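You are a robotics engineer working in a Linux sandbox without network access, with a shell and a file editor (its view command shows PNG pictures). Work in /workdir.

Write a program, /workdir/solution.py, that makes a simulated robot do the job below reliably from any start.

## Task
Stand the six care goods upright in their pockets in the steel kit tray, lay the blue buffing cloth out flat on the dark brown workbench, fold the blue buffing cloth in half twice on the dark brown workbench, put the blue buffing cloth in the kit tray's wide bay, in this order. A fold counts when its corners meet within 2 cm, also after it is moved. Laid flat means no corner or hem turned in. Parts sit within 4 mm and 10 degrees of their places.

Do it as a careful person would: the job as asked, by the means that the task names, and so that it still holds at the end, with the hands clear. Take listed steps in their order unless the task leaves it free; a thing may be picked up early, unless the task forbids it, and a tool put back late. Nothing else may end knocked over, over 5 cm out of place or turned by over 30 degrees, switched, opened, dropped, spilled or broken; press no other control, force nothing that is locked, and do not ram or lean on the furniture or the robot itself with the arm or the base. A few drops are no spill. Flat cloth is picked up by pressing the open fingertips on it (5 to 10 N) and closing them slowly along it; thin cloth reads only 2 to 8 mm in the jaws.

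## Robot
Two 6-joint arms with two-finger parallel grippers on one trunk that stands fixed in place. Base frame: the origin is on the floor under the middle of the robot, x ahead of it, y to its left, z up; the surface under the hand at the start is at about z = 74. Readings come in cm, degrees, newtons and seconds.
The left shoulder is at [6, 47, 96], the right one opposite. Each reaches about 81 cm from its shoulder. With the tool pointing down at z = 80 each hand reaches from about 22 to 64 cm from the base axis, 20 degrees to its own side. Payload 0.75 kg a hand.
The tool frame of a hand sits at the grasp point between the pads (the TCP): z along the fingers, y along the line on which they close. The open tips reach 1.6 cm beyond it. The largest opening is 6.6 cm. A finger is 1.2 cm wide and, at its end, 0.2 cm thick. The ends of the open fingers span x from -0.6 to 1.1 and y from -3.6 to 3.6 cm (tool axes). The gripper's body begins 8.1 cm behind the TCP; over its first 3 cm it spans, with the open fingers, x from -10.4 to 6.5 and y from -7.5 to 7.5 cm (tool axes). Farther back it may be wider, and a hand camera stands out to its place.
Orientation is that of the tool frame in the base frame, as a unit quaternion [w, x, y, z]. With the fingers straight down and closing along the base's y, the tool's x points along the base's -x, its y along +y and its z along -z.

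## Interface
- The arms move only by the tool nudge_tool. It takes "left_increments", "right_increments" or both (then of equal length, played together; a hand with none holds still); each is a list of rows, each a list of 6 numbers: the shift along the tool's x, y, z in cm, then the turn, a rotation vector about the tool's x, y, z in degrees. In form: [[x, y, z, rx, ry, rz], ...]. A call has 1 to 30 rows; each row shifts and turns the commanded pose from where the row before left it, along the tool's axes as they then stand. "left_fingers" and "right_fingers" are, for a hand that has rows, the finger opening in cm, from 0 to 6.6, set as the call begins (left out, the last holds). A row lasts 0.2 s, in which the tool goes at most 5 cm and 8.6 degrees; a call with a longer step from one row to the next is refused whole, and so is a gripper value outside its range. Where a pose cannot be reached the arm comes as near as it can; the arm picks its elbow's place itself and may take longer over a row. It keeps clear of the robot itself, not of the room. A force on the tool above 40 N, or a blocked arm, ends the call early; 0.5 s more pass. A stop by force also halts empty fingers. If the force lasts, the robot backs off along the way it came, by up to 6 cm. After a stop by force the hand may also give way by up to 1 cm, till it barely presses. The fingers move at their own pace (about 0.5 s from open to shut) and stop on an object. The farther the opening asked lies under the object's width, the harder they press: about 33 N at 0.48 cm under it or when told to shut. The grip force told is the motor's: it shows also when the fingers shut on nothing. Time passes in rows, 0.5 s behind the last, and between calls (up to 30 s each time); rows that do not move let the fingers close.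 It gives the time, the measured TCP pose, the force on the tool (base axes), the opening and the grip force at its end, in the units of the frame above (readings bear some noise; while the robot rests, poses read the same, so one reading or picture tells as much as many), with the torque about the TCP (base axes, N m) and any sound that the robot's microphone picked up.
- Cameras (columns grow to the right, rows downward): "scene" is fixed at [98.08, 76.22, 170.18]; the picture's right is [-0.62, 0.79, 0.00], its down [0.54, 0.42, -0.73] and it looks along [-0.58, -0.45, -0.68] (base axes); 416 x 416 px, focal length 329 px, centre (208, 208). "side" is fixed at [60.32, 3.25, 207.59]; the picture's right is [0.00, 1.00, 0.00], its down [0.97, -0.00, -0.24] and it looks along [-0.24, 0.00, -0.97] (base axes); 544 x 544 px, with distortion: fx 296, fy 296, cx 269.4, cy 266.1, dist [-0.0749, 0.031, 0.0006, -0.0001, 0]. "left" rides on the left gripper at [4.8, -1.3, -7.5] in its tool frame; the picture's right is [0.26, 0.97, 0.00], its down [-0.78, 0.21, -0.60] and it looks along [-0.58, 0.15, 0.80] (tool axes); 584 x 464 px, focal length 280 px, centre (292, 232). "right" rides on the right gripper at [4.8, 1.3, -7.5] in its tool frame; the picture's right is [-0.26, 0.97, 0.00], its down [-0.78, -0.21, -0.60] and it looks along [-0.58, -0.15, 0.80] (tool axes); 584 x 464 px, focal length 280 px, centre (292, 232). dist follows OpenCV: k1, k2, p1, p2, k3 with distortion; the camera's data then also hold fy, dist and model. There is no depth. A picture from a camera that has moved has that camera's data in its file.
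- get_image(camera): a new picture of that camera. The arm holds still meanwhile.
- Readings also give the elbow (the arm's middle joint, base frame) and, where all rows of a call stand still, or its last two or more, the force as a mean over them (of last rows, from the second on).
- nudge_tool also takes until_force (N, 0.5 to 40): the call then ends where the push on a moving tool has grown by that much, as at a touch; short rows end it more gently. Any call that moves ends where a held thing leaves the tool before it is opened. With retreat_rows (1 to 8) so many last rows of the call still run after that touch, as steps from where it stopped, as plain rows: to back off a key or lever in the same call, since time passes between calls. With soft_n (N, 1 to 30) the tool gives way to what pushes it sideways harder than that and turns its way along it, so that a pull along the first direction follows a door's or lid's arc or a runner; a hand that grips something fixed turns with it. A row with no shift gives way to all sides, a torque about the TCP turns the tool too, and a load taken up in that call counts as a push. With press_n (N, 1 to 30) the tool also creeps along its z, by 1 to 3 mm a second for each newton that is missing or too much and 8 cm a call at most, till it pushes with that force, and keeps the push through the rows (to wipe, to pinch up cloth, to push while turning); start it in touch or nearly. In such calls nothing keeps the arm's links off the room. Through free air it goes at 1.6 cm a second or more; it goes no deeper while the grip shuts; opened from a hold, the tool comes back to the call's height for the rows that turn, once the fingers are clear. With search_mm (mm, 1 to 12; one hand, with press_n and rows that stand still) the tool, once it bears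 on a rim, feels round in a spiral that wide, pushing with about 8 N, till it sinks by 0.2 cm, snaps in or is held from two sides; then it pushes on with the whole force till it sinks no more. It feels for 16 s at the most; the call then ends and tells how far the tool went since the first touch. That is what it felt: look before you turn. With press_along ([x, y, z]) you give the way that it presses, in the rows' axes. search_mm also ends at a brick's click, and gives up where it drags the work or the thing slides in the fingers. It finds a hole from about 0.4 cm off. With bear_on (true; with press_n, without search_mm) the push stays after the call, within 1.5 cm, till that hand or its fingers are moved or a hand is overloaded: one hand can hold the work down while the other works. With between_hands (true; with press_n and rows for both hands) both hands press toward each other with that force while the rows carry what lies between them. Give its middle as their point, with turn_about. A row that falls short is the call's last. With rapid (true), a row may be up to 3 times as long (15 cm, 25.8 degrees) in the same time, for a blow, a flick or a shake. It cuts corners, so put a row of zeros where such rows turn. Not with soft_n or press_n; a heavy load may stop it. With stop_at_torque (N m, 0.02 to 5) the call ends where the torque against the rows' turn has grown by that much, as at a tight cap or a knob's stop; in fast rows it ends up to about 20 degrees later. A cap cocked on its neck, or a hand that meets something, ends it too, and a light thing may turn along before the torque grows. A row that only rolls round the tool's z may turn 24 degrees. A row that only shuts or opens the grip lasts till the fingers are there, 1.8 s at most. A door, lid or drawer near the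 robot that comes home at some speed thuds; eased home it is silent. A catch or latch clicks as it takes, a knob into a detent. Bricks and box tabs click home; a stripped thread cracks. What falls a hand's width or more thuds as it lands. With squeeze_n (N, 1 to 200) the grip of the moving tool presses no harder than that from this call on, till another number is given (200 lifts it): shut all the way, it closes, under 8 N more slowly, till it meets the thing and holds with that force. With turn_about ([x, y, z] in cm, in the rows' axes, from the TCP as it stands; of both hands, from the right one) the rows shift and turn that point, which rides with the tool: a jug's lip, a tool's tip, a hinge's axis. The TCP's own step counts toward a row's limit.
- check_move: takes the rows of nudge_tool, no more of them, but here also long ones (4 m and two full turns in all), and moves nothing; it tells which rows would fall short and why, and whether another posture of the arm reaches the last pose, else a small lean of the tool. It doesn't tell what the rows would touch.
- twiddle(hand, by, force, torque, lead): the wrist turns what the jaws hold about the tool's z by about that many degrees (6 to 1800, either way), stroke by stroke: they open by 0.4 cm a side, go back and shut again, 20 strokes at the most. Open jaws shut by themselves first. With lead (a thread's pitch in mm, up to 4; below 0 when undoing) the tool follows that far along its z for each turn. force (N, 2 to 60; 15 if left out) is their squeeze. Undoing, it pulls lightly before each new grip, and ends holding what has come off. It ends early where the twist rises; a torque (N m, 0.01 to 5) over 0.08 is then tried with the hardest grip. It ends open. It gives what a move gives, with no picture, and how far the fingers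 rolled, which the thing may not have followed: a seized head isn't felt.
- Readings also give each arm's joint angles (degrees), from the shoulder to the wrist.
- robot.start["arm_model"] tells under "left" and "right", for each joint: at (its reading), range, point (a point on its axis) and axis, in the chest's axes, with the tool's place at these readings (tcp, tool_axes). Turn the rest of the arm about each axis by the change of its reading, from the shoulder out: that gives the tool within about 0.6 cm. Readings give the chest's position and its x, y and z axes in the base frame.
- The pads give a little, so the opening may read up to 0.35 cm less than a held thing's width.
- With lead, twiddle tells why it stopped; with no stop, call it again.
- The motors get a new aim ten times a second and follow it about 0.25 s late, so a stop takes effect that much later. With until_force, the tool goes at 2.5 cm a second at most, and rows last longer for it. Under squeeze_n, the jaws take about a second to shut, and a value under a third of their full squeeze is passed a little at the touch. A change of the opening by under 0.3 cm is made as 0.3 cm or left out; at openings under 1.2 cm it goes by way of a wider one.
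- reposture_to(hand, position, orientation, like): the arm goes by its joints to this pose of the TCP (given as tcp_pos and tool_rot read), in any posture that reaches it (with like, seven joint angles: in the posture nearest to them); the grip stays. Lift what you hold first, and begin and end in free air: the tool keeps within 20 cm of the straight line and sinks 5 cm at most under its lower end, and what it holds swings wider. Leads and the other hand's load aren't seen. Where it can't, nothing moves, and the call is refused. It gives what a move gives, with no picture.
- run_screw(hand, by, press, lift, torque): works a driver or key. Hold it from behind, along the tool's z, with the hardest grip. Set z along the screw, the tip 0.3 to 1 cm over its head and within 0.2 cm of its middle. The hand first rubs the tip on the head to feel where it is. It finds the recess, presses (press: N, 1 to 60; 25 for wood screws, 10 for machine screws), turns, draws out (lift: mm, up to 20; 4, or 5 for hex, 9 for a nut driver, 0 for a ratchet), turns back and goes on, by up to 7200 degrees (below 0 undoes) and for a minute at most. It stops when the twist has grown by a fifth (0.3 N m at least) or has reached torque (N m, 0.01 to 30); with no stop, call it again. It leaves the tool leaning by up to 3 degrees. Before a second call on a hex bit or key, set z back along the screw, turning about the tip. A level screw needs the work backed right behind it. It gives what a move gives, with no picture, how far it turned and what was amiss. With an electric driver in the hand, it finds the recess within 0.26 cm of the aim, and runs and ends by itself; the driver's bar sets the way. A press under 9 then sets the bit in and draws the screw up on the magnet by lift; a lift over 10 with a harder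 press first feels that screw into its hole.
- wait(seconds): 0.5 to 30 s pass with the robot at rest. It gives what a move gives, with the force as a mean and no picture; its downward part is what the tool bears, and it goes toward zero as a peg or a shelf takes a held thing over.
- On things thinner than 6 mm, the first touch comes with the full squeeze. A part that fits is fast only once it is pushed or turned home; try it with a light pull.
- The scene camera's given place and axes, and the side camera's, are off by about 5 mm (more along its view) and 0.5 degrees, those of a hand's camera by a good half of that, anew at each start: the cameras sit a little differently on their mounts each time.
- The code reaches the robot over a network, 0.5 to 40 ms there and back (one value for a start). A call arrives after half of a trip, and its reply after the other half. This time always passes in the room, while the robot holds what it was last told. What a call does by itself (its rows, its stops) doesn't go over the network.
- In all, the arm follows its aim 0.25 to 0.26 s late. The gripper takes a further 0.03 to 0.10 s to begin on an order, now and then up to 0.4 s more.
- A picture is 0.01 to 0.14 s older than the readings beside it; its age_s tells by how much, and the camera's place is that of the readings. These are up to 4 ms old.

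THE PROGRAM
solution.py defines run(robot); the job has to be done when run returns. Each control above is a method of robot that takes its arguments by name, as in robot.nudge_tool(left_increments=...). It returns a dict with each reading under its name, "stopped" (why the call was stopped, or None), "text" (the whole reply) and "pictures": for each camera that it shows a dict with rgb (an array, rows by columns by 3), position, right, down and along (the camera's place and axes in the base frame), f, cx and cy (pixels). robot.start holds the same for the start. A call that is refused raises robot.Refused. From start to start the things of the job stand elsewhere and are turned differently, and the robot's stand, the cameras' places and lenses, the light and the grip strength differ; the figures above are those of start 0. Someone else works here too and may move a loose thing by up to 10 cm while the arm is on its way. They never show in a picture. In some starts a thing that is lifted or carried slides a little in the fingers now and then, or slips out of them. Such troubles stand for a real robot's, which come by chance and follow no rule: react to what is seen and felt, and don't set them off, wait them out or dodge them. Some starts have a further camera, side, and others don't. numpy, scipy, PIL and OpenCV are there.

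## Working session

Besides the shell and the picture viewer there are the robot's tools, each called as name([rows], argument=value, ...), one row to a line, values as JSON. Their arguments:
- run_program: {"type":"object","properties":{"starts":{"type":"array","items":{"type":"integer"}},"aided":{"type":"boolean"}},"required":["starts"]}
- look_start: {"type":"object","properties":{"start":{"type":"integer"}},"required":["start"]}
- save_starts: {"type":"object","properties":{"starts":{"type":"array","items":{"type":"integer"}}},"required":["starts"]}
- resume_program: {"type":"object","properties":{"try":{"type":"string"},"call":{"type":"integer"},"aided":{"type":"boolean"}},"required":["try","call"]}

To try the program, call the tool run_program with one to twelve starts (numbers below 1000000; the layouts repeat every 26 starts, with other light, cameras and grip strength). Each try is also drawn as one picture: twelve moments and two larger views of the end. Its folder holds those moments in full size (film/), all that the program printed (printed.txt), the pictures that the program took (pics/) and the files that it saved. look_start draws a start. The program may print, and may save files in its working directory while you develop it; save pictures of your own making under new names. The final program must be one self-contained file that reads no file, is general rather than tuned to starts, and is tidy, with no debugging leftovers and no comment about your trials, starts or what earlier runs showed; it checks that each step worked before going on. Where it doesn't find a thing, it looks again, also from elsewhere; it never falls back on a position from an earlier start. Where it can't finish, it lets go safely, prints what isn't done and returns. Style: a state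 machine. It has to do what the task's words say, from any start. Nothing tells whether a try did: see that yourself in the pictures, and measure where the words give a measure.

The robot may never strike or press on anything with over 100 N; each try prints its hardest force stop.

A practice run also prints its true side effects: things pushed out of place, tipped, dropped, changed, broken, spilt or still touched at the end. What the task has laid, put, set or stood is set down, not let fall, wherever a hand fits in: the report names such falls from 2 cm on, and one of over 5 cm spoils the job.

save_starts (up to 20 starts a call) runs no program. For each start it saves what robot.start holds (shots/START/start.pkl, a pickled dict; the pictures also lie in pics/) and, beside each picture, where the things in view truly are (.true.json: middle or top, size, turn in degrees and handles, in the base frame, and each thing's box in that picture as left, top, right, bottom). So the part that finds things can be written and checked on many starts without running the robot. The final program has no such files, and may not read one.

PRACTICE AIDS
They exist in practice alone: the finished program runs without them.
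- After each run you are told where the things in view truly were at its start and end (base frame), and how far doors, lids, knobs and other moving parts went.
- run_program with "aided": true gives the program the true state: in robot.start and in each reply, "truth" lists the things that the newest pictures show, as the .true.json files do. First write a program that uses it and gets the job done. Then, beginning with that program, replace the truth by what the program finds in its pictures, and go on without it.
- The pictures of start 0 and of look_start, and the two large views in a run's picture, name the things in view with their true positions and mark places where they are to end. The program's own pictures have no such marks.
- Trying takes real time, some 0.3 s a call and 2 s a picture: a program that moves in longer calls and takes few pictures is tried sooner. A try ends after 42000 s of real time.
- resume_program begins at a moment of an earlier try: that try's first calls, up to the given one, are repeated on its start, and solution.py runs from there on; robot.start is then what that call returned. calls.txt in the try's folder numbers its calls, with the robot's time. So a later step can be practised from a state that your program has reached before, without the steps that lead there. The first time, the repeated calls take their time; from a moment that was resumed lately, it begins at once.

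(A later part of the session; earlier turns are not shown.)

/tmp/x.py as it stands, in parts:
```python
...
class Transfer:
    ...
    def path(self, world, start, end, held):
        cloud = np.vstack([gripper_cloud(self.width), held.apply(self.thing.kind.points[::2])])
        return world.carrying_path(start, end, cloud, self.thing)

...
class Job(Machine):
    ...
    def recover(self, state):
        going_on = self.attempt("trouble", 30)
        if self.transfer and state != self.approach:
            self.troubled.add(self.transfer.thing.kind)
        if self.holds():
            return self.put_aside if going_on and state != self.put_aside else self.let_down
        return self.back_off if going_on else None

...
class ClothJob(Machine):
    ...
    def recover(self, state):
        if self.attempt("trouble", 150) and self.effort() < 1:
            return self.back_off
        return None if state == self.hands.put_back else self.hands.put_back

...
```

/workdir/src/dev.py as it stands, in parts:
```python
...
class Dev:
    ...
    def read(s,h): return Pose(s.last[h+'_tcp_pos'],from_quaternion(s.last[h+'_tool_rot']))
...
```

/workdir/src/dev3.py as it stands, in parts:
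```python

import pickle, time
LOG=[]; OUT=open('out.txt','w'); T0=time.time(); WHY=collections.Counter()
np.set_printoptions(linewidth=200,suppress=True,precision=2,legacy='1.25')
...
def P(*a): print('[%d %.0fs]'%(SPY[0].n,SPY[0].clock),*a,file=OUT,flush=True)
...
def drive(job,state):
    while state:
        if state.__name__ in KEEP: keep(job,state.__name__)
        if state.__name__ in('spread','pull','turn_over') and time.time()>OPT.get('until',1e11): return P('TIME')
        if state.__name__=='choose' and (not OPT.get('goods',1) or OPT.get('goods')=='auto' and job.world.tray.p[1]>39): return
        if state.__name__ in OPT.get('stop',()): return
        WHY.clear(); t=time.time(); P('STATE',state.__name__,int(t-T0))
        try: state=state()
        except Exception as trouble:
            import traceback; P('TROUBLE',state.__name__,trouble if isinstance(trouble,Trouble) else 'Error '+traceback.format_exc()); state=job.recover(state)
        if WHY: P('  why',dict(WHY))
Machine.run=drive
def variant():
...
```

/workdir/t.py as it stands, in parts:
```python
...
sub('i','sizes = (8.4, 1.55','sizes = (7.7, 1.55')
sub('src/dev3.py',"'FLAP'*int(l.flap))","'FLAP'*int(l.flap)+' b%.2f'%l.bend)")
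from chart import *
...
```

```bash
cd /workdir && cat src/h_hold.py
```

```text
# ---------------------------------------------------------------- holding the cloth

FINGERTIP = vec(0.35, 0, TIP)
JOINT_SOFTNESS = vec(0.16, 0.16, 0.19, 0.5, 0.5, 0.5)
LEANS = np.arange(0.0, 72.0)
SPREAD, SWEEP = 4.0, 1.5


def tips_at(point, R):
    return Pose(point - R @ FINGERTIP, R)


def lean_needed(arm, point, R, axis, reach):
    """The least turn of the tool about `axis` through its tips that brings the wrist within `reach`."""
    back = R @ (arm.model.wrist - FINGERTIP)
    along, angles = axis * (axis @ back), np.radians(LEANS)[:, None]
    wrists = point + along + (back - along) * np.cos(angles) + np.cross(axis, back) * np.sin(angles)
    wrists = arm.base_fault(arm.errors).local(wrists)
    bent = arm.model.posture(wrists)[:, 1] - arm.errors[1] < arm.model.limits[1, 1] - 2.5
    easy = bent & (np.linalg.norm(wrists - arm.shoulder, axis=1) < reach)
    return LEANS[easy.argmax() if easy.any() else -1]


def reaching(arm, point, R):
    """The tool with its tips at the point and axes R, leaning away from its shoulder as far as it has to."""
    axis = np.cross(unit(flat(point - arm.shoulder)), UP)
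    return tips_at(point, turn(lean_needed(arm, point, R, axis, 57.0) * axis) @ R)


@functools.lru_cache(maxsize=None)
def snug_cloud(opening):
    """The gripper's points without the corners of its body's bounds, which its rail and its brackets leave empty."""
    cloud = gripper_cloud(opening)
    return cloud[(np.abs(cloud[:, :2]) < (4.3, 3.1)).any(1)]


@functools.lru_cache(maxsize=None)
def gripper_tree():
    return spatial.cKDTree(gripper_cloud(SPREAD))


def arms_apart(joints):
    """The gap between the arms at the given joint angles."""
    if len(joints) < 2:
        return np.inf
    tools = [arm.tool_at(q) for arm, q in joints.items()]
    limbs = [np.linspace(tool.apply(arm.model.wrist), arm.model.chain(q + arm.errors[:6])[1][2], 7)
             for tool, (arm, q) in zip(tools, joints.items())]
    hands = gripper_tree().query(tools[0].local(tools[1].apply(gripper_cloud(SPREAD))))[0].min()
    forearms = [gripper_tree().query(tool.local(limb))[0].min() - 5.5 for tool, limb in zip(tools, limbs[::-1])]
    return min(hands, *forearms, spatial.distance.cdist(*limbs).min() - 11)


def passage(world, joints, stages, room=0.3, opening=3.0):
    """The arms' joints after they have gone from `joints` through stages of poses, or None if they cannot."""
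    joints = dict(joints)
    for stage in stages:
        for arm, pose in zip(joints, stage):
            path = arm.line([pose], 3.0, seed=joints[arm])
            if path is None or any(q[4] < 10 or abs(q[5]) > 172 for q in path):
                WHY['joints ' + arm.side] += 1
                return None
            if world.gaps(pose.apply(snug_cloud(opening)))[1:].min() < room:
                WHY['room %s %s' % (arm.side, 'walls foam plate bin rags t t t t t t t'.split()[world.gaps(pose.apply(snug_cloud(opening)))[1:].argmin()])] += 1
                return None
            joints[arm] = path[-1]
        if arms_apart(joints) < 1.5:
            WHY['apart'] += 1
            return None
    return joints


class Pinch:
    """How a hand sets its open fingertips on the cloth round a point, with its camera facing `yaw`.

    It leans about the line of its fingertips as far as reach and room ask; `joints` is None where no lean will do.
    A `roll` lets it reach farther, but then only one fingertip bears."""

    def __init__(self, world, arm, point, yaw, eye_distance=18.0, roll=0.0):
        self.world, self.arm, self.point, self.yaw = world, arm, on_bench(point), yaw
        self.level, self.eye_distance, self.roll = pointing_down(yaw), eye_distance, roll
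        axis, roll_axis = (np.cross(way * np.sign(way @ (self.point - arm.shoulder)), UP) for way in self.level.T[:2])
        rolled = turn(roll * roll_axis) @ self.level
        least, self.joints = lean_needed(arm, self.point, rolled, axis, 57.5), None
        for self.lean in [lean for lean in (least, least + 10, least + 20, least + 30) if lean <= 48] + [-5, -12, -24] * int(least == 0):
            R = turn(self.lean * axis) @ rolled
            edge = vec(0.5 * np.clip(-R[2, 0] / 0.15, -1, 1), 0, 0)
            self.tool = Pose(self.point + 0.2 * UP - R @ (FINGERTIP + edge), R)
            self.gap = min(world.gaps(self.tool.apply(snug_cloud(SPREAD)))[1:].min(), self.tool.apply(GRIPPER[-8:])[:, 2].min() - BENCH - 0.8)
            self.joints = arm.joints_for(self.tool, np.zeros(6)) if self.gap > 0.8 else None
            if self.joints is not None:
                break

    def shifted(self, shift):
        return Pinch(self.world, self.arm, self.point + shift, self.yaw, self.eye_distance, self.roll)

    def nudged(self, shift):
        """The shifted pinch if the hand reaches it, else this one."""
        pinch = self.shifted(shift)
        return self if pinch.joints is None else pinch

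    def sideways(self, way):
        """The direction in which the fingers close, as far as it goes that way."""
        closing = self.level[:, 1]
        return closing * np.clip(1.5 * closing @ unit(way), -1, 1)

    def pressing(self, force):
        """Joints at which the fingertips bear down with about that force."""
        return self.joints - 0.46 * force * JOINT_SOFTNESS * self.arm.model.jacobian(self.joints)[1][2]

    def lookout_joints(self):
        """Joints above the pinch at which the camera looks at its place, or None."""
        tool = Pose(self.point - self.tool.R @ self.arm.mount.apply(self.eye_distance * unit((0, -0.4, 1))), self.tool.R)
        for height in (8, 11, 14):
            tool = tool.shifted(over(BENCH + height, tool.apply(FINGERTIP)[2]) * UP)
            if self.world.gaps(tool.apply(gripper_cloud(OPEN))).min() > 1.0:
                return self.arm.joints_for(tool, self.joints)
        return None

    def cost(self):
        """How awkward the pinch is; infinite where the hand does not reach or fit, with some reach to spare."""
        if self.joints is None or abs(self.joints[5]) > 165 or self.joints[4] < 12 or self.lookout_joints is None \
                or self.shifted(1.8 * unit(flat(self.point - self.arm.shoulder))).joints is None:
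            return np.inf
        return (self.lean / 25) ** 2 + 0.6 * over(2.5, self.gap) + over(abs(self.joints[5]), 90) / 60


class Carry:
    """One or two hands that carry the cloth together, to stations: their middle's x, y and z, their turn and their span.

    A single hand leads the cloth away from a point `behind` it."""

    def __init__(self, pinches, behind=None):
        self.pinches, self.arms = pinches, [pinch.arm for pinch in pinches]
        self.behind = behind
        self.middle = np.mean([pinch.point for pinch in pinches], axis=0)
        self.line = pinches[0].point - (pinches[-1].point if behind is None else behind)
        self.station = vec(*self.middle[:2], BENCH + 2.2, 0, norm(pinches[0].point - pinches[-1].point))

    def tips(self, station):
        return [station[:3] + about_z(station[3]) @ unit(pinch.point - self.middle) * station[4] / 2 for pinch in self.pinches]

    def stages(self, stations, step=4.0):
        """The tools' poses on the way through the stations."""
        fine = [self.station]
        for end in stations:
            change = np.abs(end - fine[-1])
            fine += list(np.linspace(fine[-1], end, int(max(norm(change[:3]), change[3] / 3, change[4] / 2) / step) + 2)[1:])
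        return [[reaching(pinch.arm, tip, about_z(station[3]) @ pinch.level) for pinch, tip in zip(self.pinches, self.tips(station))]
                for station in fine[1:]]

    def passable(self, world, stations):
        return passage(world, {pinch.arm: pinch.joints for pinch in self.pinches}, self.stages(stations, 6.0)) is not None


@dataclasses.dataclass
class FaceGrip:
    """How a hand takes all the layers of a folded cloth near an open corner, `inset` from its `side` and `depth` inside its hem.

    A stroke raises the end into an arch. The hand then lies over, slides its lower finger in under the arch and shuts.
    It is `raised` through stations: how far inside the hem, how high, and how far lying over."""

    world: World
    arm: Arm
    stroker: Arm
    corner: np.ndarray
    inward: np.ndarray
    side: np.ndarray
    inset: float
    depth: float
    gathered: float
    raised: tuple
    facing: float
    askew: float

    ROLL, GAPE = 60.0, 6.0

    def __post_init__(self):
        self.hem = self.corner - self.inset * self.side
        self.way = about_z(self.askew * np.cross(self.side, self.inward)[2]) @ self.inward
        self.level, self.axis = pointing_down(heading(self.way) + self.facing), np.cross(self.way, UP)

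    def stroke(self):
        deep = (1.4 + OPEN / 2 * abs(self.way @ self.side)) / (self.way @ self.inward)
        return Pinch(self.world, self.stroker, self.hem + deep * self.way, heading(self.way) + 180 * (self.stroker is not self.arm), 20.0)

    def shifted(self, shift):
        return dataclasses.replace(self, corner=self.corner + shift)

    def pose(self, point, roll, spin=0.0):
        """The tool with its tips at a point, lying over by `roll` and turned about the vertical by `spin`."""
        return reaching(self.arm, point, about_z(spin) @ turn(roll * self.axis) @ self.level)

    def lower_tip(self, depth, height):
        """The open tool lying over with its lower fingertip so far inside the hem and above the bench."""
        R = turn(self.ROLL * self.axis) @ self.level
        return Pose(self.hem + depth * self.way + height * UP - R @ (FINGERTIP - vec(0, np.sign(R[2, 1]) * self.GAPE / 2, 0)), R)

    def tip_of(self, tool):
        """How far inside the hem and above the bench the open tool's lower fingertip is."""
        tip = tool.apply(FINGERTIP - vec(0, np.sign(tool.R[2, 1]) * self.GAPE / 2, 0)) - self.hem
        return vec(tip @ self.way, tip[2])

    def lying_over(self):
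        return [self.pose(self.hem - 3 * self.way + 5 * UP, 0.5 * self.ROLL), self.lower_tip(-2.2, 1.5), self.lower_tip(-1.6, 0.5)]

    def shut(self):
        return tips_at(self.hem + self.depth * self.way + 1.1 * UP, turn(48 * self.axis) @ self.level)

    def raising(self):
        return [self.pose(self.hem + inside * self.inward + height * UP, roll) for inside, height, roll in self.raised]

    def left_behind(self, view):
        """Whether a view shows a layer still lying where the raised end lay."""
        steps = box_points(np.arange(0.4, 2.9, 0.3), np.arange(-2.6, 3.6, 0.4), (0,))[:, :2]
        points = self.hem + 0.2 * UP + steps @ np.array([self.inward, self.side])
        cloth = on_chart(cloth_chart(view, CLOTH_POINTS), points)[view.shows(view.project(points))]
        P('  behind %.2f shown %.2f' % (cloth.sum() / max(len(cloth), 1), len(cloth) / len(points))); LOG[-1].update(tag='raised', zone=points)
        return cloth.sum() > 0.3 * len(cloth) + 3

    def joints_when_in(self):
        """The joints with the finger under the arch, or None if the hand does not reach or fit on the way there."""
        if not np.isfinite(self.stroke.cost):
            WHY['stroke ' + self.arm.side] += 1
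            return None
        poses = [*self.lying_over(), self.lower_tip(-1.1, -0.1), self.lower_tip(self.depth, 0.5)]
        joints = self.arm.joints_for(poses[0], np.zeros(6))
        return None if joints is None else passage(self.world, {self.arm: joints}, [[pose] for pose in poses], 1.0)


class Hands:
    """What the hands do with the cloth."""

    def __init__(self, body, calibration):
        self.body, self.calibration = body, calibration
        self.taken_at, self.pinches, self.blanks = {}, {}, {}

    def outlook(self, arm, joints):
        """The view that the open hand would have at these joints."""
        if arm not in self.blanks:
            self.body.set_fingers([arm], OPEN, squeeze_n=200)
            self.blanks[arm] = self.body.look(arm)
        view = copy.copy(self.blanks[arm])
        view.pose = arm.camera_at(joints)[0]
        return view

    def overlook(self, arm, points, clear=82.0):
        """Joints from which a hand sees all the points as well as it can."""
        aims = points.mean(0) + box_points((-4, 0, 4), (-4, 0, 4), (0,))[::2]
        options = [q for aim in aims for q in arm.viewpoints(aim, (22, 27, 33, 40), clear)]
        if not options:
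            raise Trouble("the %s hand cannot see the cloth" % arm.side)
        return max(options, key=lambda q: np.log(sharpness(self.outlook(arm, q), points) + 1e-4).sum())

    def look_from(self, arm, joints):
        self.body.rise(arm, 84)
        self.body.travel(arm, joints, 86, OPEN)
        return self.body.look(arm)

    def look_for(self, sheet, arm, joints, point, radius):
        """Look from these joints. Returns the view and how far from its charted place it shows the cloth round a point."""
        view = self.look_from(arm, joints)
        shift = sheet.offset(view, point, radius)
        if shift is None:
            raise Trouble("the cloth does not lie as it was seen")
        return view, shift

    def over_corner(self, arm, corner, inward, side, clear=82.0):
        """Joints from which a hand sees the cloth's corner well."""
        steps = np.arange(-2.5, 9, 1.4)
        return self.overlook(arm, corner + box_points(steps, steps, (0,))[:, :2] @ np.array([inward, -side]), clear)

    def glance(self, sheet, arm, corner, inward, side):
        """Look from above the cloth's corner. Returns the view and how far from its charted place it shows it."""
        self.body.park(self.body.other(arm))
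        return self.look_for(sheet, arm, self.over_corner(arm, corner, inward, side), corner, 6.0)

    def sight(self, sheet, pinch, point):
        """From above a pinch, see how far from its charted place the cloth round a point lies."""
        return self.look_for(sheet, pinch.arm, pinch.lookout_joints, point, 6.0)[1]

    def sight_line(self, sheet, pinch, hem, guide):
        """The same for a pinch on the flat cloth's short hem, which `guide` leads to its place beside a white line."""
        view, shift = self.look_for(sheet, pinch.arm, pinch.lookout_joints, hem, 17.0)
        return shift + guide(view, pinch.point + shift + 0.7 * unit(pinch.point - hem) + 0.2 * UP, 2.3)

    def press(self, pinch, opening, force):
        """Set the fingertips down on the cloth; on the bench, that also tells how high they truly are."""
        body, arm = self.body, pinch.arm
        if pinch.joints is None:
            raise Trouble("the %s hand does not reach the cloth" % arm.side)
        body.move(arm, [pinch.tool.shifted(4 * UP), pinch.tool.shifted(1.2 * UP)], 2.5, opening)
        body.settle([arm], 0.22)
        self.slide([pinch], None, force)
        P('  pressed', arm.side, 'lean', pinch.lean, (arm.tool.p - pinch.tool.p).round(1), 'F', arm.force[2])
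        if pinch.world.level_at(pinch.point) == BENCH:
            self.calibration.touch(arm, arm.tool.p[2] - pinch.tool.p[2] - 0.1)

    def slide(self, pinches, opening, force):
        """Set the fingers' opening while the hands go on to pinches close by, bearing down."""
        paths = {pinch.arm: np.linspace(pinch.arm.goal, pinch.pressing(force), 5)[1:] for pinch in pinches}
        self.body.follow(paths, opening, free=False, squeeze_n=60)

    def press_astride(self, pinch, force, guide):
        """Set the fingertips down, and again until `guide` sees them in their place. Returns the pinch then."""
        self.press(pinch, CELL, force)
        for _ in range(3):
            shift = guide(self.body.look(pinch.arm), pinch.arm.tool.apply(FINGERTIP), 1.3)
            P('  centre', shift[:2].round(2))
            if norm(shift) < 0.22:
                break
            pinch = pinch.nudged(0.8 * shift)
            self.press(pinch, CELL, force)
        return pinch

    def pinch(self, pinch, inward, guide=None):
        """Press the open fingertips on the cloth, draw the outer one to the inner one and lift a little. Returns the pinch then.

        The closing fingers push the soft arm aside. It lifts from where it then is, since springing back would pleat the cloth."""
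        body, arm = self.body, pinch.arm
        for force, least in ((7, 0.16), (9, 0.12)):
            if guide:
                pinch = self.press_astride(pinch, force, guide)
            else:
                self.press(pinch, SPREAD, force)
            shut = pinch.nudged(pinch.sideways(inward) * SPREAD / 2)
            self.taken_at[arm] = shut.tool
            with contextlib.suppress(Slip):
                self.slide([shut], 0.0, force)
            P('  aside', flat(arm.tool.p - shut.tool.p)[:2], (arm.tool.p - shut.tool.p)[2].round(2))
            shut = shut.nudged(flat(arm.tool.p - shut.tool.p))
            with contextlib.suppress(Slip):
                body.follow({arm: [shut.pressing(4)] + (arm.line([shut.tool.shifted(2 * UP)], 1.0, seed=shut.joints) or [])}, 0.0, free=False)
            P('  pinched', arm.side, arm.opening, flat(arm.tool.p - shut.tool.p)[:2])
            if self.holding(arm, least):
                self.pinches[arm] = shut
                return shut
        raise Trouble("the %s hand does not get hold of the cloth" % arm.side)

    def arch(self, grip):
        """Gather the end into an arch that is high enough to stand by itself."""
        body, arm = self.body, grip.stroker
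        self.press(grip.stroke, OPEN, 5.5)
        with contextlib.suppress(Slip):
            body.follow({arm: [arm.goal] * 2}, grip.gathered, free=False, squeeze_n=200)
        with contextlib.suppress(Slip):
            body.move(arm, [grip.stroke.tool.shifted(1.3 * UP)], 1.0, grip.gathered + 0.5, free=False)
        body.move(arm, [grip.stroke.tool.shifted(3.5 * UP)], 1.5, OPEN, free=False)

    def smooth(self, pinch, opening):
        """Press the fingertips astride an arch and part them, so that it lies flat again."""
        self.set_down_on(pinch, opening)
        self.body.follow({pinch.arm: [pinch.arm.goal] * 3}, OPEN, free=False)
        self.body.move(pinch.arm, [pinch.tool.shifted(4 * UP)], 1.5, free=False)

    def smooth_along(self, world, arm, point, way):
        """The same at a point, with the fingers parting that way, if the hand reaches it."""
        pinches = [Pinch(world, arm, point, heading(way) + facing) for facing in (90, -90)]
        pinches = [pinch for pinch in pinches if pinch.joints is not None and world.gaps(pinch.tool.apply(snug_cloud(OPEN)))[1:].min() > -0.1]
        P('  smooth', len(pinches))
        if pinches:
            self.smooth(min(pinches, key=lambda pinch: abs(pinch.joints[5] - arm.goal[5])), 3.6)

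    def trace(self, world, arm, point, inward, stations):
        """Lead the shut fingertips through stations, each so far inward from a point and so high above it, if the hand fits there."""
        body, other = self.body, self.body.other(arm)
        for lean, yaw in itertools.product((0, 7, 14), heading(point - arm.shoulder) + vec(0, 45, -45, 90, -90, 135, -135)):
            above, *poses = (reaching(arm, point + inside * inward + height * UP, turn(vec(0, lean, 0)) @ pointing_down(yaw))
                             for inside, height in ((stations[0][0], 10), *stations, (stations[-1][0], 10)))
            joints = arm.joints_for(above, np.zeros(6))
            if joints is not None and passage(world, {arm: joints, other: other.goal}, [[pose] for pose in poses], 0.3, 1.0):
                body.rise(arm, 84)
                body.travel(arm, joints, 84, 0.8)
                body.move(arm, poses[:1], 2.0)
                body.settle([arm], 0.25, 2)
                P('  pat', arm.side, lean, (arm.tool.p - poses[0].p).round(1), arm.force[2])
                body.move(arm, poses[1:-1], 0.7, free=False)
                P('  pat', arm.side, (arm.tool.p - poses[-2].p).round(1), arm.force[2])
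                body.move(arm, poses[-1:], 2.0, free=False)
                return
        P('  no pat')

    def pat(self, world, arm, corner, inward, start):
        """Sweep a corner that may stand up or lie folded over outward, from so far inside it, and press it down."""
        self.trace(world, arm, corner, inward, ((start, 1.1), (start - 0.7, 0.9), (0.8, 0.9), (0.8, 0.0)))

    def stroke(self, pinches, force):
        """Take a hand that bears on the cloth along through pinches, and lift it."""
        arm, last = pinches[0].arm, pinches[-1].tool
        self.body.follow({arm: [pinch.pressing(force) for pinch in pinches + pinches[-1:]]}, free=False)
        P('  stroke', arm.side, (arm.tool.p - last.p).round(1))
        self.body.move(arm, [last.shifted(2 * UP), last.shifted(5 * UP)], 1.5, free=False)

    def slide_under(self, grip):
        """Feel for the bench with the lower finger, and slide it along the bench in under the arch."""
        body, arm = self.body, grip.arm
        body.settle([arm], 0.2)
        CLOTH('arch', grip)
        body.move(arm, [grip.lower_tip(-1.4, -0.8)], 0.4, free=False)
        floor = grip.tip_of(arm.tool)[1]
        P('  touch', grip.tip_of(arm.tool), arm.force)
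        body.move(arm, [grip.lower_tip(-1.2, floor - 0.25), grip.lower_tip(grip.depth - 1.1, floor - 0.25)], 0.5, free=False)
        P('  slid', grip.tip_of(arm.tool), arm.force)
        lag = np.clip(grip.depth - 1.1 - grip.tip_of(arm.tool)[0], 0, 1.2)
        body.move(arm, [grip.lower_tip(grip.depth - 1.1 + lag, floor - 0.1), grip.lower_tip(grip.depth, floor + 0.6)], 0.5, free=False)
        P('  in', grip.tip_of(arm.tool))

    def shut_on(self, grip, thickness):
        """Lie over, slide in, shut the fingers and raise the end. It is let go again if it is thinner than that or a layer stays behind."""
        body, arm = self.body, grip.arm
        body.move(arm, grip.lying_over(), 2.5, grip.GAPE)
        self.slide_under(grip)
        body.follow({arm: arm.line([grip.shut()], 1.0, 3)}, 0.0, free=False)
        CLOTH('shut %.2f' % arm.opening, grip)
        held = arm.opening
        if thickness < held < 2.0:
            body.move(arm, grip.raising(), 2.0, free=False)
            if held > thickness + 0.04 or not grip.left_behind(body.look(arm)):
                CLOTH('raised %.2f' % arm.opening, grip, False)
                self.taken_at[arm], self.pinches[arm] = grip.shut(), None
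                return
            CLOTH('raised %.2f' % arm.opening, grip, False)
            body.move(arm, grip.raising()[-2::-1] + [grip.shut()], 1.5, free=False)
        body.follow({arm: arm.line([grip.lower_tip(grip.depth - 0.5, 0.6)], 1.0, 3)}, grip.GAPE, free=False)
        raise Trouble("the fingers, at %.2f cm, do not hold all the layers" % held)

    def take_by_faces(self, sheet, grip, thickness):
        """Take a folded cloth's end, each hand after a look of its own, or else leave it smooth. Returns the grip as it then is."""
        body, arm, stroker = self.body, grip.arm, grip.stroker
        own = None if stroker is arm else self.glance(sheet, arm, grip.corner, grip.inward, grip.side)[1]
        body.park(body.other(stroker))
        stroked = grip.shifted(self.sight(sheet, grip.stroke, grip.corner))
        self.arch(stroked)
        grip = stroked if own is None else grip.shifted(own)
        try:
            if own is not None:
                body.park(stroker)
                body.travel(arm, arm.joints_for(grip.lying_over()[0].shifted(5 * UP), np.zeros(6)), 86)
            self.shut_on(grip, thickness)
        except Trouble:
            if arm.tool.p[2] < BENCH + 6:
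                body.move(arm, [grip.lower_tip(-2.2, 1.4), grip.lying_over()[0]], 1.0, grip.GAPE, free=False)
            body.park(body.other(stroker))
            self.smooth(stroked.stroke, 2.5)
            raise
        return grip

    def set_down_on(self, pinch, opening, force=4.5):
        """Come over a pinch and bear on the cloth there with the open fingertips."""
        self.body.rise(pinch.arm, 82)
        above = (pinch.arm.joints_for(pinch.tool.shifted(height * UP), pinch.joints) for height in (10, 7, 5, 4))
        self.body.travel(pinch.arm, next((q for q in above if q is not None), None), 84, opening)
        self.press(pinch, opening, force)

    def lay_down(self, arm, laying, leaving):
        """Take the cloth through the poses, open the fingers and withdraw."""
        self.body.move(arm, laying, 2.0, free=False)
        if not self.holding(arm):
            raise Trouble("the cloth has left the fingers")
        self.body.follow({arm: arm.line([laying[-1].shifted(0.45 * UP)], 1.0, 2)}, 2.2, free=False)
        self.taken_at.clear()
        self.body.move(arm, leaving, 1.5, free=False)

    def holding(self, arm, least=0.12):
        return arm in self.taken_at and least < arm.opening < 2.0

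    def carry(self, carry, stations, step=2.5):
        self.body.move_both(dict(zip(carry.arms, zip(*carry.stages(stations)))), step, free=False)
        carry.station = stations[-1]
        if not all(self.holding(arm) for arm in carry.arms):
            raise Trouble("the cloth has left the fingers")

    def stretch(self, carry, step, most):
        """Part the hands until the cloth between them holds them back; let it come to rest at that span, and return it."""
        while True:
            span = norm(np.subtract(*[arm.tool.apply(FINGERTIP) for arm in carry.arms]))
            P('  span %.1f lag %.2f' % (span, carry.station[4] - span))
            step = 1.2 if carry.station[4] - span > 0.45 else step
            if carry.station[4] - span > 0.75 or carry.station[4] + step > most:
                break
            self.carry(carry, [carry.station + vec(0, 0, 0, 0, step)])
        self.carry(carry, [vec(*carry.station[:4], span)])
        self.body.wait(1.0)
        return span

    def iron(self, strokes):
        """Land the fingertips and part them under pressure, so that the pinched pleats lie flat again."""
        fitting = [all(pinch.joints is not None for pinch in stroke) for stroke in strokes]
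        P('  iron', fitting)
        self.body.move_both({landed.arm: [reaching(landed.arm, landed.point + 1.2 * UP, landed.level) if not fits
                                          else landed.tool.shifted(0.4 * UP)] for (landed, _), fits in zip(strokes, fitting)}, 1.5, free=False)
        for pinches, opening in zip(zip(*itertools.compress(strokes, fitting)), (None, SPREAD + 0.4)):
            self.slide(pinches, opening, 4)

    def let_go(self, carry, opening):
        """Open the fingers and draw them up and away."""
        self.body.set_fingers(carry.arms, opening)
        self.taken_at.clear()
        paths = {}
        for arm, tip in zip(carry.arms, carry.tips(carry.station)):
            tool, away = arm.tool_at(arm.goal), unit(flat(arm.shoulder - tip)) * vec(np.clip((tip[0] - 28) / 8, 0, 1), 1, 1)
            paths[arm] = [tool.shifted(3 * UP + away), tool.shifted(10 * UP + 5 * away)]
        self.body.move_both(paths, 1.5, free=False)

    def put_back(self):
        """Lower what the hands hold to where they took it, let go, and rise."""
        body = self.body
        tools = {arm: tool for arm, tool in self.taken_at.items() if self.holding(arm, 0.02)}
        if tools:
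            above = lambda arm: tools[arm].shifted(max(arm.tool.p[2] - tools[arm].p[2], 2) * UP)
            far = [arm for arm in tools if norm(flat(arm.tool.p - tools[arm].p)) > 8]
            if far and len(tools) == 1:
                body.rise(far[0], BENCH + 29)
            for stage in (above, lambda arm: tools[arm].shifted(0.8 * UP)):
                goals = {arm: arm.joints_for(stage(arm), np.zeros(6)) for arm in tools}
                if all(q is not None for q in goals.values()):
                    count = max(len(arm.sweep(q)) for arm, q in goals.items())
                    body.follow({arm: np.linspace(arm.goal, q, 2 * count + 1)[1:] for arm, q in goals.items()}, free=False)
        body.set_fingers(body.arms, SPREAD, squeeze_n=200)
        self.taken_at.clear()
        for arm in body.arms:
            body.rise(arm)
```

```bash
cd /workdir && cat src/g_sheet.py
```

```text
# ---------------------------------------------------------------- seeing the cloth

LENGTH, WIDTH, CELL, LINE = 38.8, 29.3, 4.85, 0.8
QUARTER, STRAIGHT = vec(15.5, 20.5), 0.17
CLOTH_POINTS = BENCH_CHART.points(BENCH + 0.2)


def over(values, limit):
    return np.maximum(values - limit, 0)


def angle_between(a, b):
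    return np.degrees(np.arccos(np.clip(a @ b, -1, 1)))


def on_bench(point):
    return vec(point[0], point[1], BENCH)


def disk(radius):
    size = 2 * int(round(radius / BENCH_CHART.cell)) + 1
    return cv2.getStructuringElement(cv2.MORPH_ELLIPSE, (size, size))


def sharpness(view, points, steepest=0.68):
    """How well a view shows points on the bench: 0 where it does not, or only at a slant."""
    distance = np.linalg.norm(points - view.pose.p, axis=-1)
    steep = (view.pose.p[2] - points[..., 2]) / distance
    return np.where(view.shows(view.project(points)) & (steep > steepest), steep ** 3 / distance, 0)


def cloth_chart(view, points, on_steel=False):
    """How much each cell of the bench's chart looks like the cloth, blue or white amid blue, in a view.

    Glare takes the blue out of its white; but that cannot be allowed for on steel, which is as bright and only less blue."""
    glare, least = (0.0, 0.24) if on_steel else (0.15, 0.12)
    tint = view.tint - view.bench_tint.astype(np.float32)
    blueness = tint[..., 1] - tint[..., 0] + glare * np.clip((view.smooth[..., 1] - 225) / 25, 0, 1)
    blue_or_white = np.clip(np.minimum((blueness + 0.3 * tint[..., 2] - 0.42) / 0.3, (blueness - least) / 0.1) + 0.5, 0, 1)
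    pixels = view.project(points)
    blue = cv2.morphologyEx((sample(view.likeness("blue"), pixels) > 0.5).astype(np.uint8), cv2.MORPH_OPEN, disk(0.2))
    return sample(blue_or_white, pixels) * cv2.dilate(blue, disk(1.4))


def paleness(view, points):
    """How far from blue a view shows the points."""
    return sample(view.tint[..., 0] - view.tint[..., 1], view.project(points))


def weave_chart(pale):
    """For each cell, a complex number whose angle is four times the heading of the cloth's white lines there."""
    pale = cv2.GaussianBlur(pale, (0, 0), 1.2)
    slope = np.gradient(pale, axis=1) + 1j * np.gradient(pale, axis=0)
    return ndimage.uniform_filter(slope ** 4 / (np.abs(slope) ** 2 + 1e-9), 7)


def white_line(view, point, across, reach):
    """How far across from a point a view shows the white line that runs by it within reach, or None."""
    steps = np.arange(-reach, reach + 0.01, 0.1)
    points = point + steps[:, None, None] * across + np.arange(-1.6, 1.7, 0.2)[:, None] * np.cross(UP, across)
    pale = np.median(paleness(view, points), axis=1)
    peak = over(pale, (pale.max() + np.median(pale)) / 2) * (np.abs(steps - steps[pale.argmax()]) < 0.7)
    P('  line %.2f at %.2f' % (pale.max() - np.median(pale), peak @ steps / (peak.sum() + 1e-9)))
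    return peak @ steps / peak.sum() if peak.max() > 0.08 else None


def first_lines(white):
    """How far the first white lines are from a corner's short and long hem, by whether these are white themselves."""
    return np.where(white, CELL + LINE / 2, (vec(LENGTH, WIDTH) - LINE / 2) % CELL)


def hem_ahead(view, tip, along):
    """How far `along` from fingertips that hover over the cloth a view shows its end, or None if that is out of sight."""
    across = np.cross(along, UP) * np.sign(np.cross(along, UP) @ (view.pose.p - tip))
    steps = np.arange(1.0, 10, 0.2)
    points = on_bench(tip) + 0.2 * UP + steps[:, None, None] * along + np.arange(0.6, 3.2, 0.2)[:, None] * across
    cloth = np.median(cloth_chart(view, points), axis=1)
    end = np.cumsum(cloth - 0.3).argmax()
    P('  ahead %.1f' % steps[end], ''.join('%d' % (9 * x) for x in cloth), view.shows(view.project(points[end] + along)).mean())
    return steps[end] if 3 < steps[end] < 8.5 and view.shows(view.project(points[end] + along)).mean() > 0.5 else None


Tip = collections.namedtuple("Tip", "place legs flaw")


class Layers(collections.namedtuple("Layers", "outer top gaps flap bend")):
    """What shows at a folded cloth's open corner: where its outermost hems meet, its top corner, and their gaps along each hem."""

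    def apart(self, covered=0.0):
        """How far apart the corners lie at most, if the top layer hides others that lie so far within it."""
        return np.inf if self.flap else norm(over(self.gaps, 0) + covered) + 7 * over(self.bend, STRAIGHT)


class Sheet:
    """The cloth as views show it at some height above the bench, each place taken from the view that shows it best."""

    def __init__(self, world, views=(), height=0.2, on_steel=False):
        self.bench, self.height, self.on_steel = world.surface(), height, on_steel
        self.likeness, self.pale, self.sharpness = np.zeros((3, *BENCH_CHART.shape), np.float32)
        self.mask, self.weave = np.zeros(BENCH_CHART.shape, np.uint8), np.zeros(BENCH_CHART.shape, complex)
        self.share, self.outline, self.depth = 0.0, None, None
        for view in views:
            self.add(view)

    def add(self, view):
        points = BENCH_CHART.points(BENCH + self.height)
        likeness, pale, shown = cloth_chart(view, points, self.on_steel), paleness(view, points), sharpness(view, points)
        better = shown > self.sharpness
        for chart, seen in ((self.likeness, likeness), (self.pale, pale), (self.weave, weave_chart(pale)), (self.sharpness, shown)):
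            chart[better] = seen[better]
        mask = cv2.morphologyEx((cv2.GaussianBlur(self.likeness, (0, 0), 0.7) > 0.5).astype(np.uint8), cv2.MORPH_OPEN, disk(0.4))
        pieces, count = ndimage.label(mask)
        sizes = ndimage.sum(self.bench, pieces, range(1, count + 1)) * BENCH_CHART.cell ** 2
        if count and sizes.max() > 8:
            self.mask = ndimage.binary_fill_holes(pieces == 1 + sizes.argmax()).astype(np.uint8)
            contour = cv2.findContours(self.mask, cv2.RETR_EXTERNAL, cv2.CHAIN_APPROX_NONE)[0][0][:, 0]
            self.outline = np.column_stack([BENCH_CHART.places(contour), np.full(len(contour), BENCH)])
            self.share = self.mask.sum() * BENCH_CHART.cell ** 2 / (LENGTH * WIDTH)
            self.depth = distance_chart(self.mask == 0) - distance_chart(self.mask == 1)

    def unseen(self):
        """Points to which the cloth may go on beyond what the views show."""
        return CLOTH_POINTS[(cv2.dilate(self.mask, disk(1.0)) > 0) & (self.sharpness == 0)]

    def rectangle(self):
        """The least rectangle round the cloth: a frame with y along its long side, toward the left, and its size."""
        (x, y), size, angle = cv2.minAreaRect(self.outline[:, :2].astype(np.float32))
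        return Pose(vec(x, y, BENCH), about_z(wrap(angle + 90 * (size[0] > size[1]), 180))), np.sort(size)

    def corner(self, far, left):
        """Where the cloth's edges meet at a corner of its rectangle, given by signs, and how far it stays from there."""
        frame, size = self.rectangle()
        points = frame.local(self.outline)[:, :2] * (far, left)
        gaps = np.linalg.norm(points - size / 2, axis=1)
        corner = np.percentile(points[gaps < gaps.min() + 4.5], 85, axis=0)
        return frame.apply(np.append(corner * (far, left), 0)), np.linalg.norm(points - corner, axis=1).min()

    def hems_meet(self, far, left):
        """The same by the hems well away from that corner, which may be turned in."""
        frame, size = self.rectangle()
        points = size / 2 - frame.local(self.outline)[:, :2] * (far, left)
        corner = [np.median(points[np.argsort(np.abs(points[:, 1 - i] - 10) + points[:, i] / 4)[:30], i]) for i in (0, 1)]
        return frame.apply(np.append((size / 2 - corner) * (far, left), 0)), np.linalg.norm(points - corner, axis=1).min()

    def strays(self, size, corner):
        """How far at the most the outline strays from a rectangle of that size: by its corners' places, their cuts, and its dents."""
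        signs = np.array([(1, 1), (1, -1), (-1, -1), (-1, 1)])
        corners, cuts = map(np.array, zip(*[corner(*sign) for sign in signs]))
        seen, ideal = (points @ (1, 1j) for points in (corners[:, :2], signs * (size + 0.6) / 2))
        fitted = seen.mean() + ideal * np.exp(1j * np.angle(np.vdot(ideal, seen - seen.mean())))
        edges = np.linspace(corners, np.roll(corners, 1, axis=0), 60).reshape(-1, 3)
        uncut = (spatial.distance.cdist(edges, corners) > 2 * cuts).all(1)
        return vec(np.abs(seen - fitted).max(), cuts.max(), (-on_chart(self.depth, edges) * uncut).max())

    def turned_in(self, corner, ways, white):
        """Where the white lines put the flat cloth's corner, whose long and short hems run these ways, and how much of it is missing."""
        steps, band = np.arange(0.5, 1.5, 0.02) * CELL, np.arange(1.2, 1.81, 0.05) * CELL
        for way, across in (ways, ways[::-1], ways):
            pale = np.median(sample(self.pale, BENCH_CHART.cells(corner + steps[:, None, None] * way + band[:, None] * across)), axis=1)
            corner = corner + way * np.angle(over(pale, np.median(pale)) ** 2 @ np.exp(2j * np.pi * steps / CELL)) / (2 * np.pi) * CELL
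        corner = corner + (CELL - first_lines(white)) @ ways
        points = (self.outline - corner) @ ways.T
        hems = [points[np.abs(points[:, 1 - i] - 1.5 * CELL) < 1.5, i].min(initial=CELL) for i in (0, 1)]
        P('  hems', np.round(hems, 2), white)
        return corner, max((points - np.clip(hems, -0.3, 0.3)).sum(1).min() / np.sqrt(2), max(hems))

    def evenness(self, left):
        """How well the white lines near one end of the flat cloth keep their distance from its hem: under 0.5 if that is rolled or pleated."""
        frame, steps = self.rectangle()[0], np.arange(0, 24, 0.2)
        cells = BENCH_CHART.cells(frame.p + np.arange(-12, 12.1, 0.5)[:, None, None] * frame.R[:, 0] + left * steps[:, None] * frame.R[:, 1])
        inside = 0.2 * (sample(self.depth, cells) > 0).sum(1, keepdims=True) - steps
        pale = sample(self.pale, cells)
        lines = over(pale, ndimage.minimum_filter1d(pale, 11)) ** 3 * (np.abs(inside - 1.5 * CELL) < CELL)
        return (lines * np.cos(2 * np.pi * inside / CELL)).sum() / (lines.sum() + 1e-6)

    def middle_line(self, axis):
        """How far along an axis of its rectangle the flat cloth's middle line lies off its true middle: away from the one hem that is white."""
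        (frame, size), whiteness = self.rectangle(), []
        for side in (-1, 1):
            steps = side * (size[axis] / 2 + np.arange(-2.6, 0.6, 0.1))
            cells = BENCH_CHART.cells(frame.p + steps[:, None, None] * frame.R[:, axis] + np.arange(-11, 12, 0.5)[:, None] * frame.R[:, 1 - axis])
            cloth, pale = sample(self.likeness, cells), sample(self.pale, cells)
            whiteness.append(np.median((cloth ** 2 * (pale - pale.min(0))).sum(0)))
        return LINE / 2 * (1 if whiteness[0] > whiteness[1] else -1)

    def white_hems(self, far, left):
        """Whether the short and the long hem are white at a corner of the flat cloth, given by signs."""
        return np.array([left * self.middle_line(1) < 0, far * self.middle_line(0) < 0])

    def to_middle(self, aside, view, point, reach):
        """The step from a point to so far aside from the middle of the flat cloth's width, if a view shows the line there within reach."""
        across = self.rectangle()[0].R[:, 0]
        return across * (white_line(view, point + (self.middle_line(0) - aside) * across, across, reach) or 0.0)

    def across_weave(self, place, way):
        """How far a direction is from following the white lines round a place, from 0 to 1."""
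        points = place + box_points(*[np.arange(-6, 6.1, 0.4)] * 2, (0,))
        weave = on_chart(self.weave, points) * (on_chart(self.depth, points) > 0.8)
        return (abs(weave.sum()) - (weave.sum() * np.exp(-4j * np.radians(heading(way)))).real) / (2 * np.abs(weave).sum() + 1e-3)

    def cut(self, start, way, across):
        """Along a band from `start`, 1.2 to 3.8 cm to one side: the steps from where it meets the cloth on, and its paleness at each."""
        steps = np.arange(-4, 14, 0.1)
        cells = BENCH_CHART.cells(start + steps[:, None, None] * way + np.arange(1.2, 3.9, 0.2)[:, None] * across)
        cloth, pale = (np.median(sample(chart, cells), axis=1) for chart in (self.likeness, self.pale))
        edge = np.cumsum(0.5 - cloth[steps < 6]).argmax() + 1
        return steps[edge:], pale[edge:]

    def creased_on_line(self, corner, way, across):
        """Whether a crease lies on a white line near a corner, so that no line shows just inside it."""
        pale = self.cut(corner, way, across)[1][:32]
        P('  crease', ''.join('%d' % np.clip((x - pale.min()) * 12, 0, 9) for x in pale))
        return (pale - np.minimum.accumulate(pale)).max() < 0.15

    def outer_corner(self, corner, ways):
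        """Near a folded cloth's open corner, whose long and short hems run these ways, where the outermost of them meet."""
        for way, across in (ways, ways[::-1], ways):
            corner = corner + way * (self.cut(corner, way, across)[0][0] - 0.05)
        return corner

    def top_corner(self, corner, ways, white):
        """Near there, where the first cross of white lines puts the top layer's corner, whether it is folded over, and its bend.

        `white` tells which of its hems, that at the end and that at the side, are white themselves."""
        pale = (self.pale - np.median(self.pale[self.mask > 0])) * (self.depth > 0.2)
        pale = cv2.GaussianBlur(pale, (0, 0), 0.25 / BENCH_CHART.cell)
        at = lambda points: ndimage.map_coordinates(pale, np.moveaxis(BENCH_CHART.cells(points), -1, 0)[::-1], order=1)
        lengths, offsets = first_lines(white), box_points(*[np.arange(-0.9, 3.3, 0.1)] * 2, (0,))[:, :2]
        crosses = corner + (lengths + offsets) @ ways
        legs = np.array([[about_z(angle) @ way for angle in range(-24, 25, 3)] for way in -ways])
        fits = at(crosses[:, None, None, None] + legs[:, :, None] * np.arange(-1.8, 3.9, 0.3)[:, None]).mean(-1)
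        best = (fits.max(2).sum(1) - 0.02 * np.linalg.norm(offsets, axis=1)).argmax()
        legs = legs[(0, 1), fits[best].argmax(1)]
        within = at(crosses[best] + box_points(*[np.r_[-3.2:-1.5:0.2, 1.1:3.6:0.2]] * 2, (0,))[:, :2] @ legs)
        contrast, stain = fits[best].max(1).min() - np.median(within), within.max() - np.median(within)
        bend = max([self.bend(crosses[best] + lengths[1 - i] * legs[1 - i], legs[i], -legs[1 - i], contrast) for i in np.flatnonzero(white)], default=0)
        P('  top %.2f %.2f %.2f' % (contrast, stain, bend), (crosses[best] + lengths @ legs - corner) @ ways.T); self.cross = crosses[best], legs * lengths[:, None]  #D
        return crosses[best] + lengths @ legs, stain > 0.55 * contrast, bend

    def bend(self, start, outward, along, contrast):
        """How far a white hem, a cell `outward` from a line that begins at `start`, bends on its way into the corner: it does if that stands up."""
        steps = np.arange(2.6, 6.0, 0.05)
        pale = sample(self.pale, BENCH_CHART.cells(start + np.arange(0.6, 3.5, 0.2)[:, None, None] * along + steps[:, None] * outward))
        edges = 0.05 * (np.maximum.accumulate(pale, axis=1) < np.median(pale[:, :20]) + 0.42 * contrast).sum(1)
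        inward = np.median(edges[9:]) - edges[:8]
        return max(inward.max(), -inward.min() - 0.5)

    def layers(self, corner, ways, white):
        """Both of these."""
        outer = self.outer_corner(corner, ways)
        top, flap, bend = self.top_corner(outer, ways, white)
        return Layers(outer, top, ways @ (top - outer), flap, bend)

    def tips(self):
        """The outline's convex corners, each with the directions of its two legs and how unlike a true corner it is."""
        ring = np.vstack([self.outline, self.outline[:1]])
        run = np.append(0, np.cumsum(np.linalg.norm(np.diff(ring, axis=0), axis=1)))
        steps = np.arange(0, run[-1], 0.2)
        at = lambda shift: np.column_stack([np.interp(steps + shift, run, ring[:, i], period=run[-1]) for i in range(3)])
        bulge = on_chart(self.depth, (at(-2.5) + at(2.5)) / 2) > 0
        bulge = bulge * np.linalg.norm((at(-2.5) + at(2.5)) / 2 - at(0), axis=1)
        found = np.flatnonzero((bulge == ndimage.maximum_filter1d(bulge, 21, mode="wrap")) & (bulge > 0.6))
        legs = [[unit(at(5 * side)[i] - at(side)[i]) for side in (-1, 1)] for i in found]
        return [Tip(at(0)[i], pair, min(abs(angle_between(*pair) - 90) / 30, 1) + min(over(1.35, bulge[i]) / 0.5, 1))
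                for i, pair in zip(found, legs)]

    def alignment(self, start, end, parts=4):
        """How well the white lines on the cloth's side of a line follow it, from -1 to 1: they do along a hem that lies on top."""
        inward = unit(np.cross(end - start, UP))
        inward *= np.sign(inward @ (self.outline.mean(0) - start))
        points = np.linspace(start, end, 160)[:, None] + np.arange(0, 6, 0.25)[:, None] * inward
        weave = (on_chart(self.weave, points) * (on_chart(self.depth, points) > 1.2)).reshape(parts, -1)
        return np.mean((weave.sum(1) * np.exp(-4j * np.radians(heading(end - start)))).real / (np.abs(weave).sum(1) + 1e-3))

    def true_corners(self):
        """The places of the outline's tips, those first that are square and lie along the white lines."""
        doubt = lambda tip: tip.flaw - sum(self.alignment(tip.place, tip.place + 9 * leg, 1) for leg in tip.legs)
        return [tip.place for tip in sorted(self.tips(), key=doubt)]

    def offset(self, view, point, radius):
        """How far from where it was charted a closer view shows the cloth round a point, or None if it differs."""
        likeness, shown = cloth_chart(view, CLOTH_POINTS), sharpness(view, CLOTH_POINTS, 0.4)
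        column, row = np.round(BENCH_CHART.cells(point)).astype(int)
        half, reach = int(radius / BENCH_CHART.cell), 20
        around = lambda chart, size: cv2.getRectSubPix(np.float32(chart), (2 * size + 1,) * 2, (float(column), float(row)))
        weight = around(shown > 0, half) * disk(half * BENCH_CHART.cell)
        misfit = cv2.matchTemplate(around(self.likeness, half + reach), around(likeness, half), cv2.TM_SQDIFF, mask=weight)
        shifts = np.stack(np.meshgrid(*[np.arange(-reach, reach + 1)] * 2), -1) * BENCH_CHART.cell
        misfit = misfit * BENCH_CHART.cell ** 2 + 0.3 * np.linalg.norm(shifts, axis=2)
        share = np.exp((misfit.min() - misfit) / 0.3)
        shift = (shifts * share[..., None]).sum((0, 1)) / share.sum()
        cloth = (around(likeness, half) * weight).sum() * BENCH_CHART.cell ** 2
        P('  offset', -shift, 'misfit %.1f cloth %.0f' % (misfit.min(), cloth))
        return flat(-shift) if misfit.min() < 2 + radius and norm(shift) < 3.6 and cloth > 6 else None
```

```bash
cd /workdir && python3 - <<'E'
s=open('src/dev3.py').read()
s=s.replace("and time.time()>OPT.get('until',1e11): return P('TIME')","and (time.time()>OPT.get('until',1e11) or os.path.exists('/workdir/stop.flag')): return P('TIME')")
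s=s.replace("import pickle, time\n","import os, pickle, time\n")
s=s.replace("state=job.recover(state)\n","state=job.recover(state)\n            if not isinstance(trouble,(Trouble,SPY[0].Refused)): open('/workdir/stop.flag','w')\n")
open('src/dev3.py','w').write(s)
E
grep -n "class Machine" -A32 src/*.py | cut -c1-170; grep -n "class Trouble\|class Slip\|class .*(Trouble" src/*.py; rm -f stop.flag; df -h /workdir | tail -1; free -m; cat lg.sh; du -sh runs
```

```text
src/j_job.py:12:class Machine:
src/j_job.py-13-    """A state machine. Each state is a method that returns the next one; after trouble, `recover` names it."""
src/j_job.py-14-
src/j_job.py-15-    def __init__(self, body):
src/j_job.py-16-        self.body, self.attempts = body, collections.Counter()
src/j_job.py-17-        self.left, self.right = self.arms = body.arms
src/j_job.py-18-
src/j_job.py-19-    def run(self, state):
src/j_job.py-20-        while state:
src/j_job.py-21-            print("%5.0f s  %s" % (self.body.clock, state.__name__))
src/j_job.py-22-            try:
src/j_job.py-23-                state = state()
src/j_job.py-24-            except Exception as trouble:
src/j_job.py-25-                print("Trouble: %s" % trouble)
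src/j_job.py-26-                state = self.recover(state)
src/j_job.py-27-
src/j_job.py-28-    def attempt(self, what, limit):
src/j_job.py-29-        """Count a try at something; false once it has been tried too often."""
src/j_job.py-30-        self.attempts[what] += 1
src/j_job.py-31-        return self.attempts[what] <= limit
src/j_job.py-32-
src/j_job.py-33-
src/j_job.py-34-class Job(Machine):
src/j_job.py-35-    """Gets to know the bench and the arms, and stands the goods in their pockets."""
src/j_job.py-36-
src/j_job.py-37-    def __init__(self, robot):
src/j_job.py-38-        super().__init__(Body(robot))
src/j_job.py-39-        self.calibration = self.world = self.grain = self.blank = None
src/j_job.py-40-        self.transfer = self.held = self.raking = self.tray_home = self.tray_goal = None
src/j_job.py-41-        self.troubled = set()
src/j_job.py-42-
src/j_job.py-43-    def visit(self, arm, poses):
src/j_job.py-44-        """Look from those of the poses, all high above the bench, that are in reach."""
src/c_arm.py:5:class Trouble(Exception):
src/c_arm.py:9:class Slip(Trouble):
/dev/vda        252G   11G   71G  14% /
               total        used        free      shared  buff/cache   available
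Mem:            3984         382        3293          13         568        3602
Swap:              0           0           0
for r in "$@"; do echo "== $r"; grep -h "behind\|raised\|ahead\|LAYERS\|TRUE decide\|centre\|rest\|shut\|TROUBLE\|covered\|NEAT\|BAY\|real\|opening\|no pat\|STOPPED\|VARIANT\|FINAL\|short\|  in \|TRUE arch" runs/${r}_*/out.txt | sed 's/ [0-9]*s\]/]/; s/\[\[.*\]\]//' | cut -c1-170; done
9.2G	runs
```

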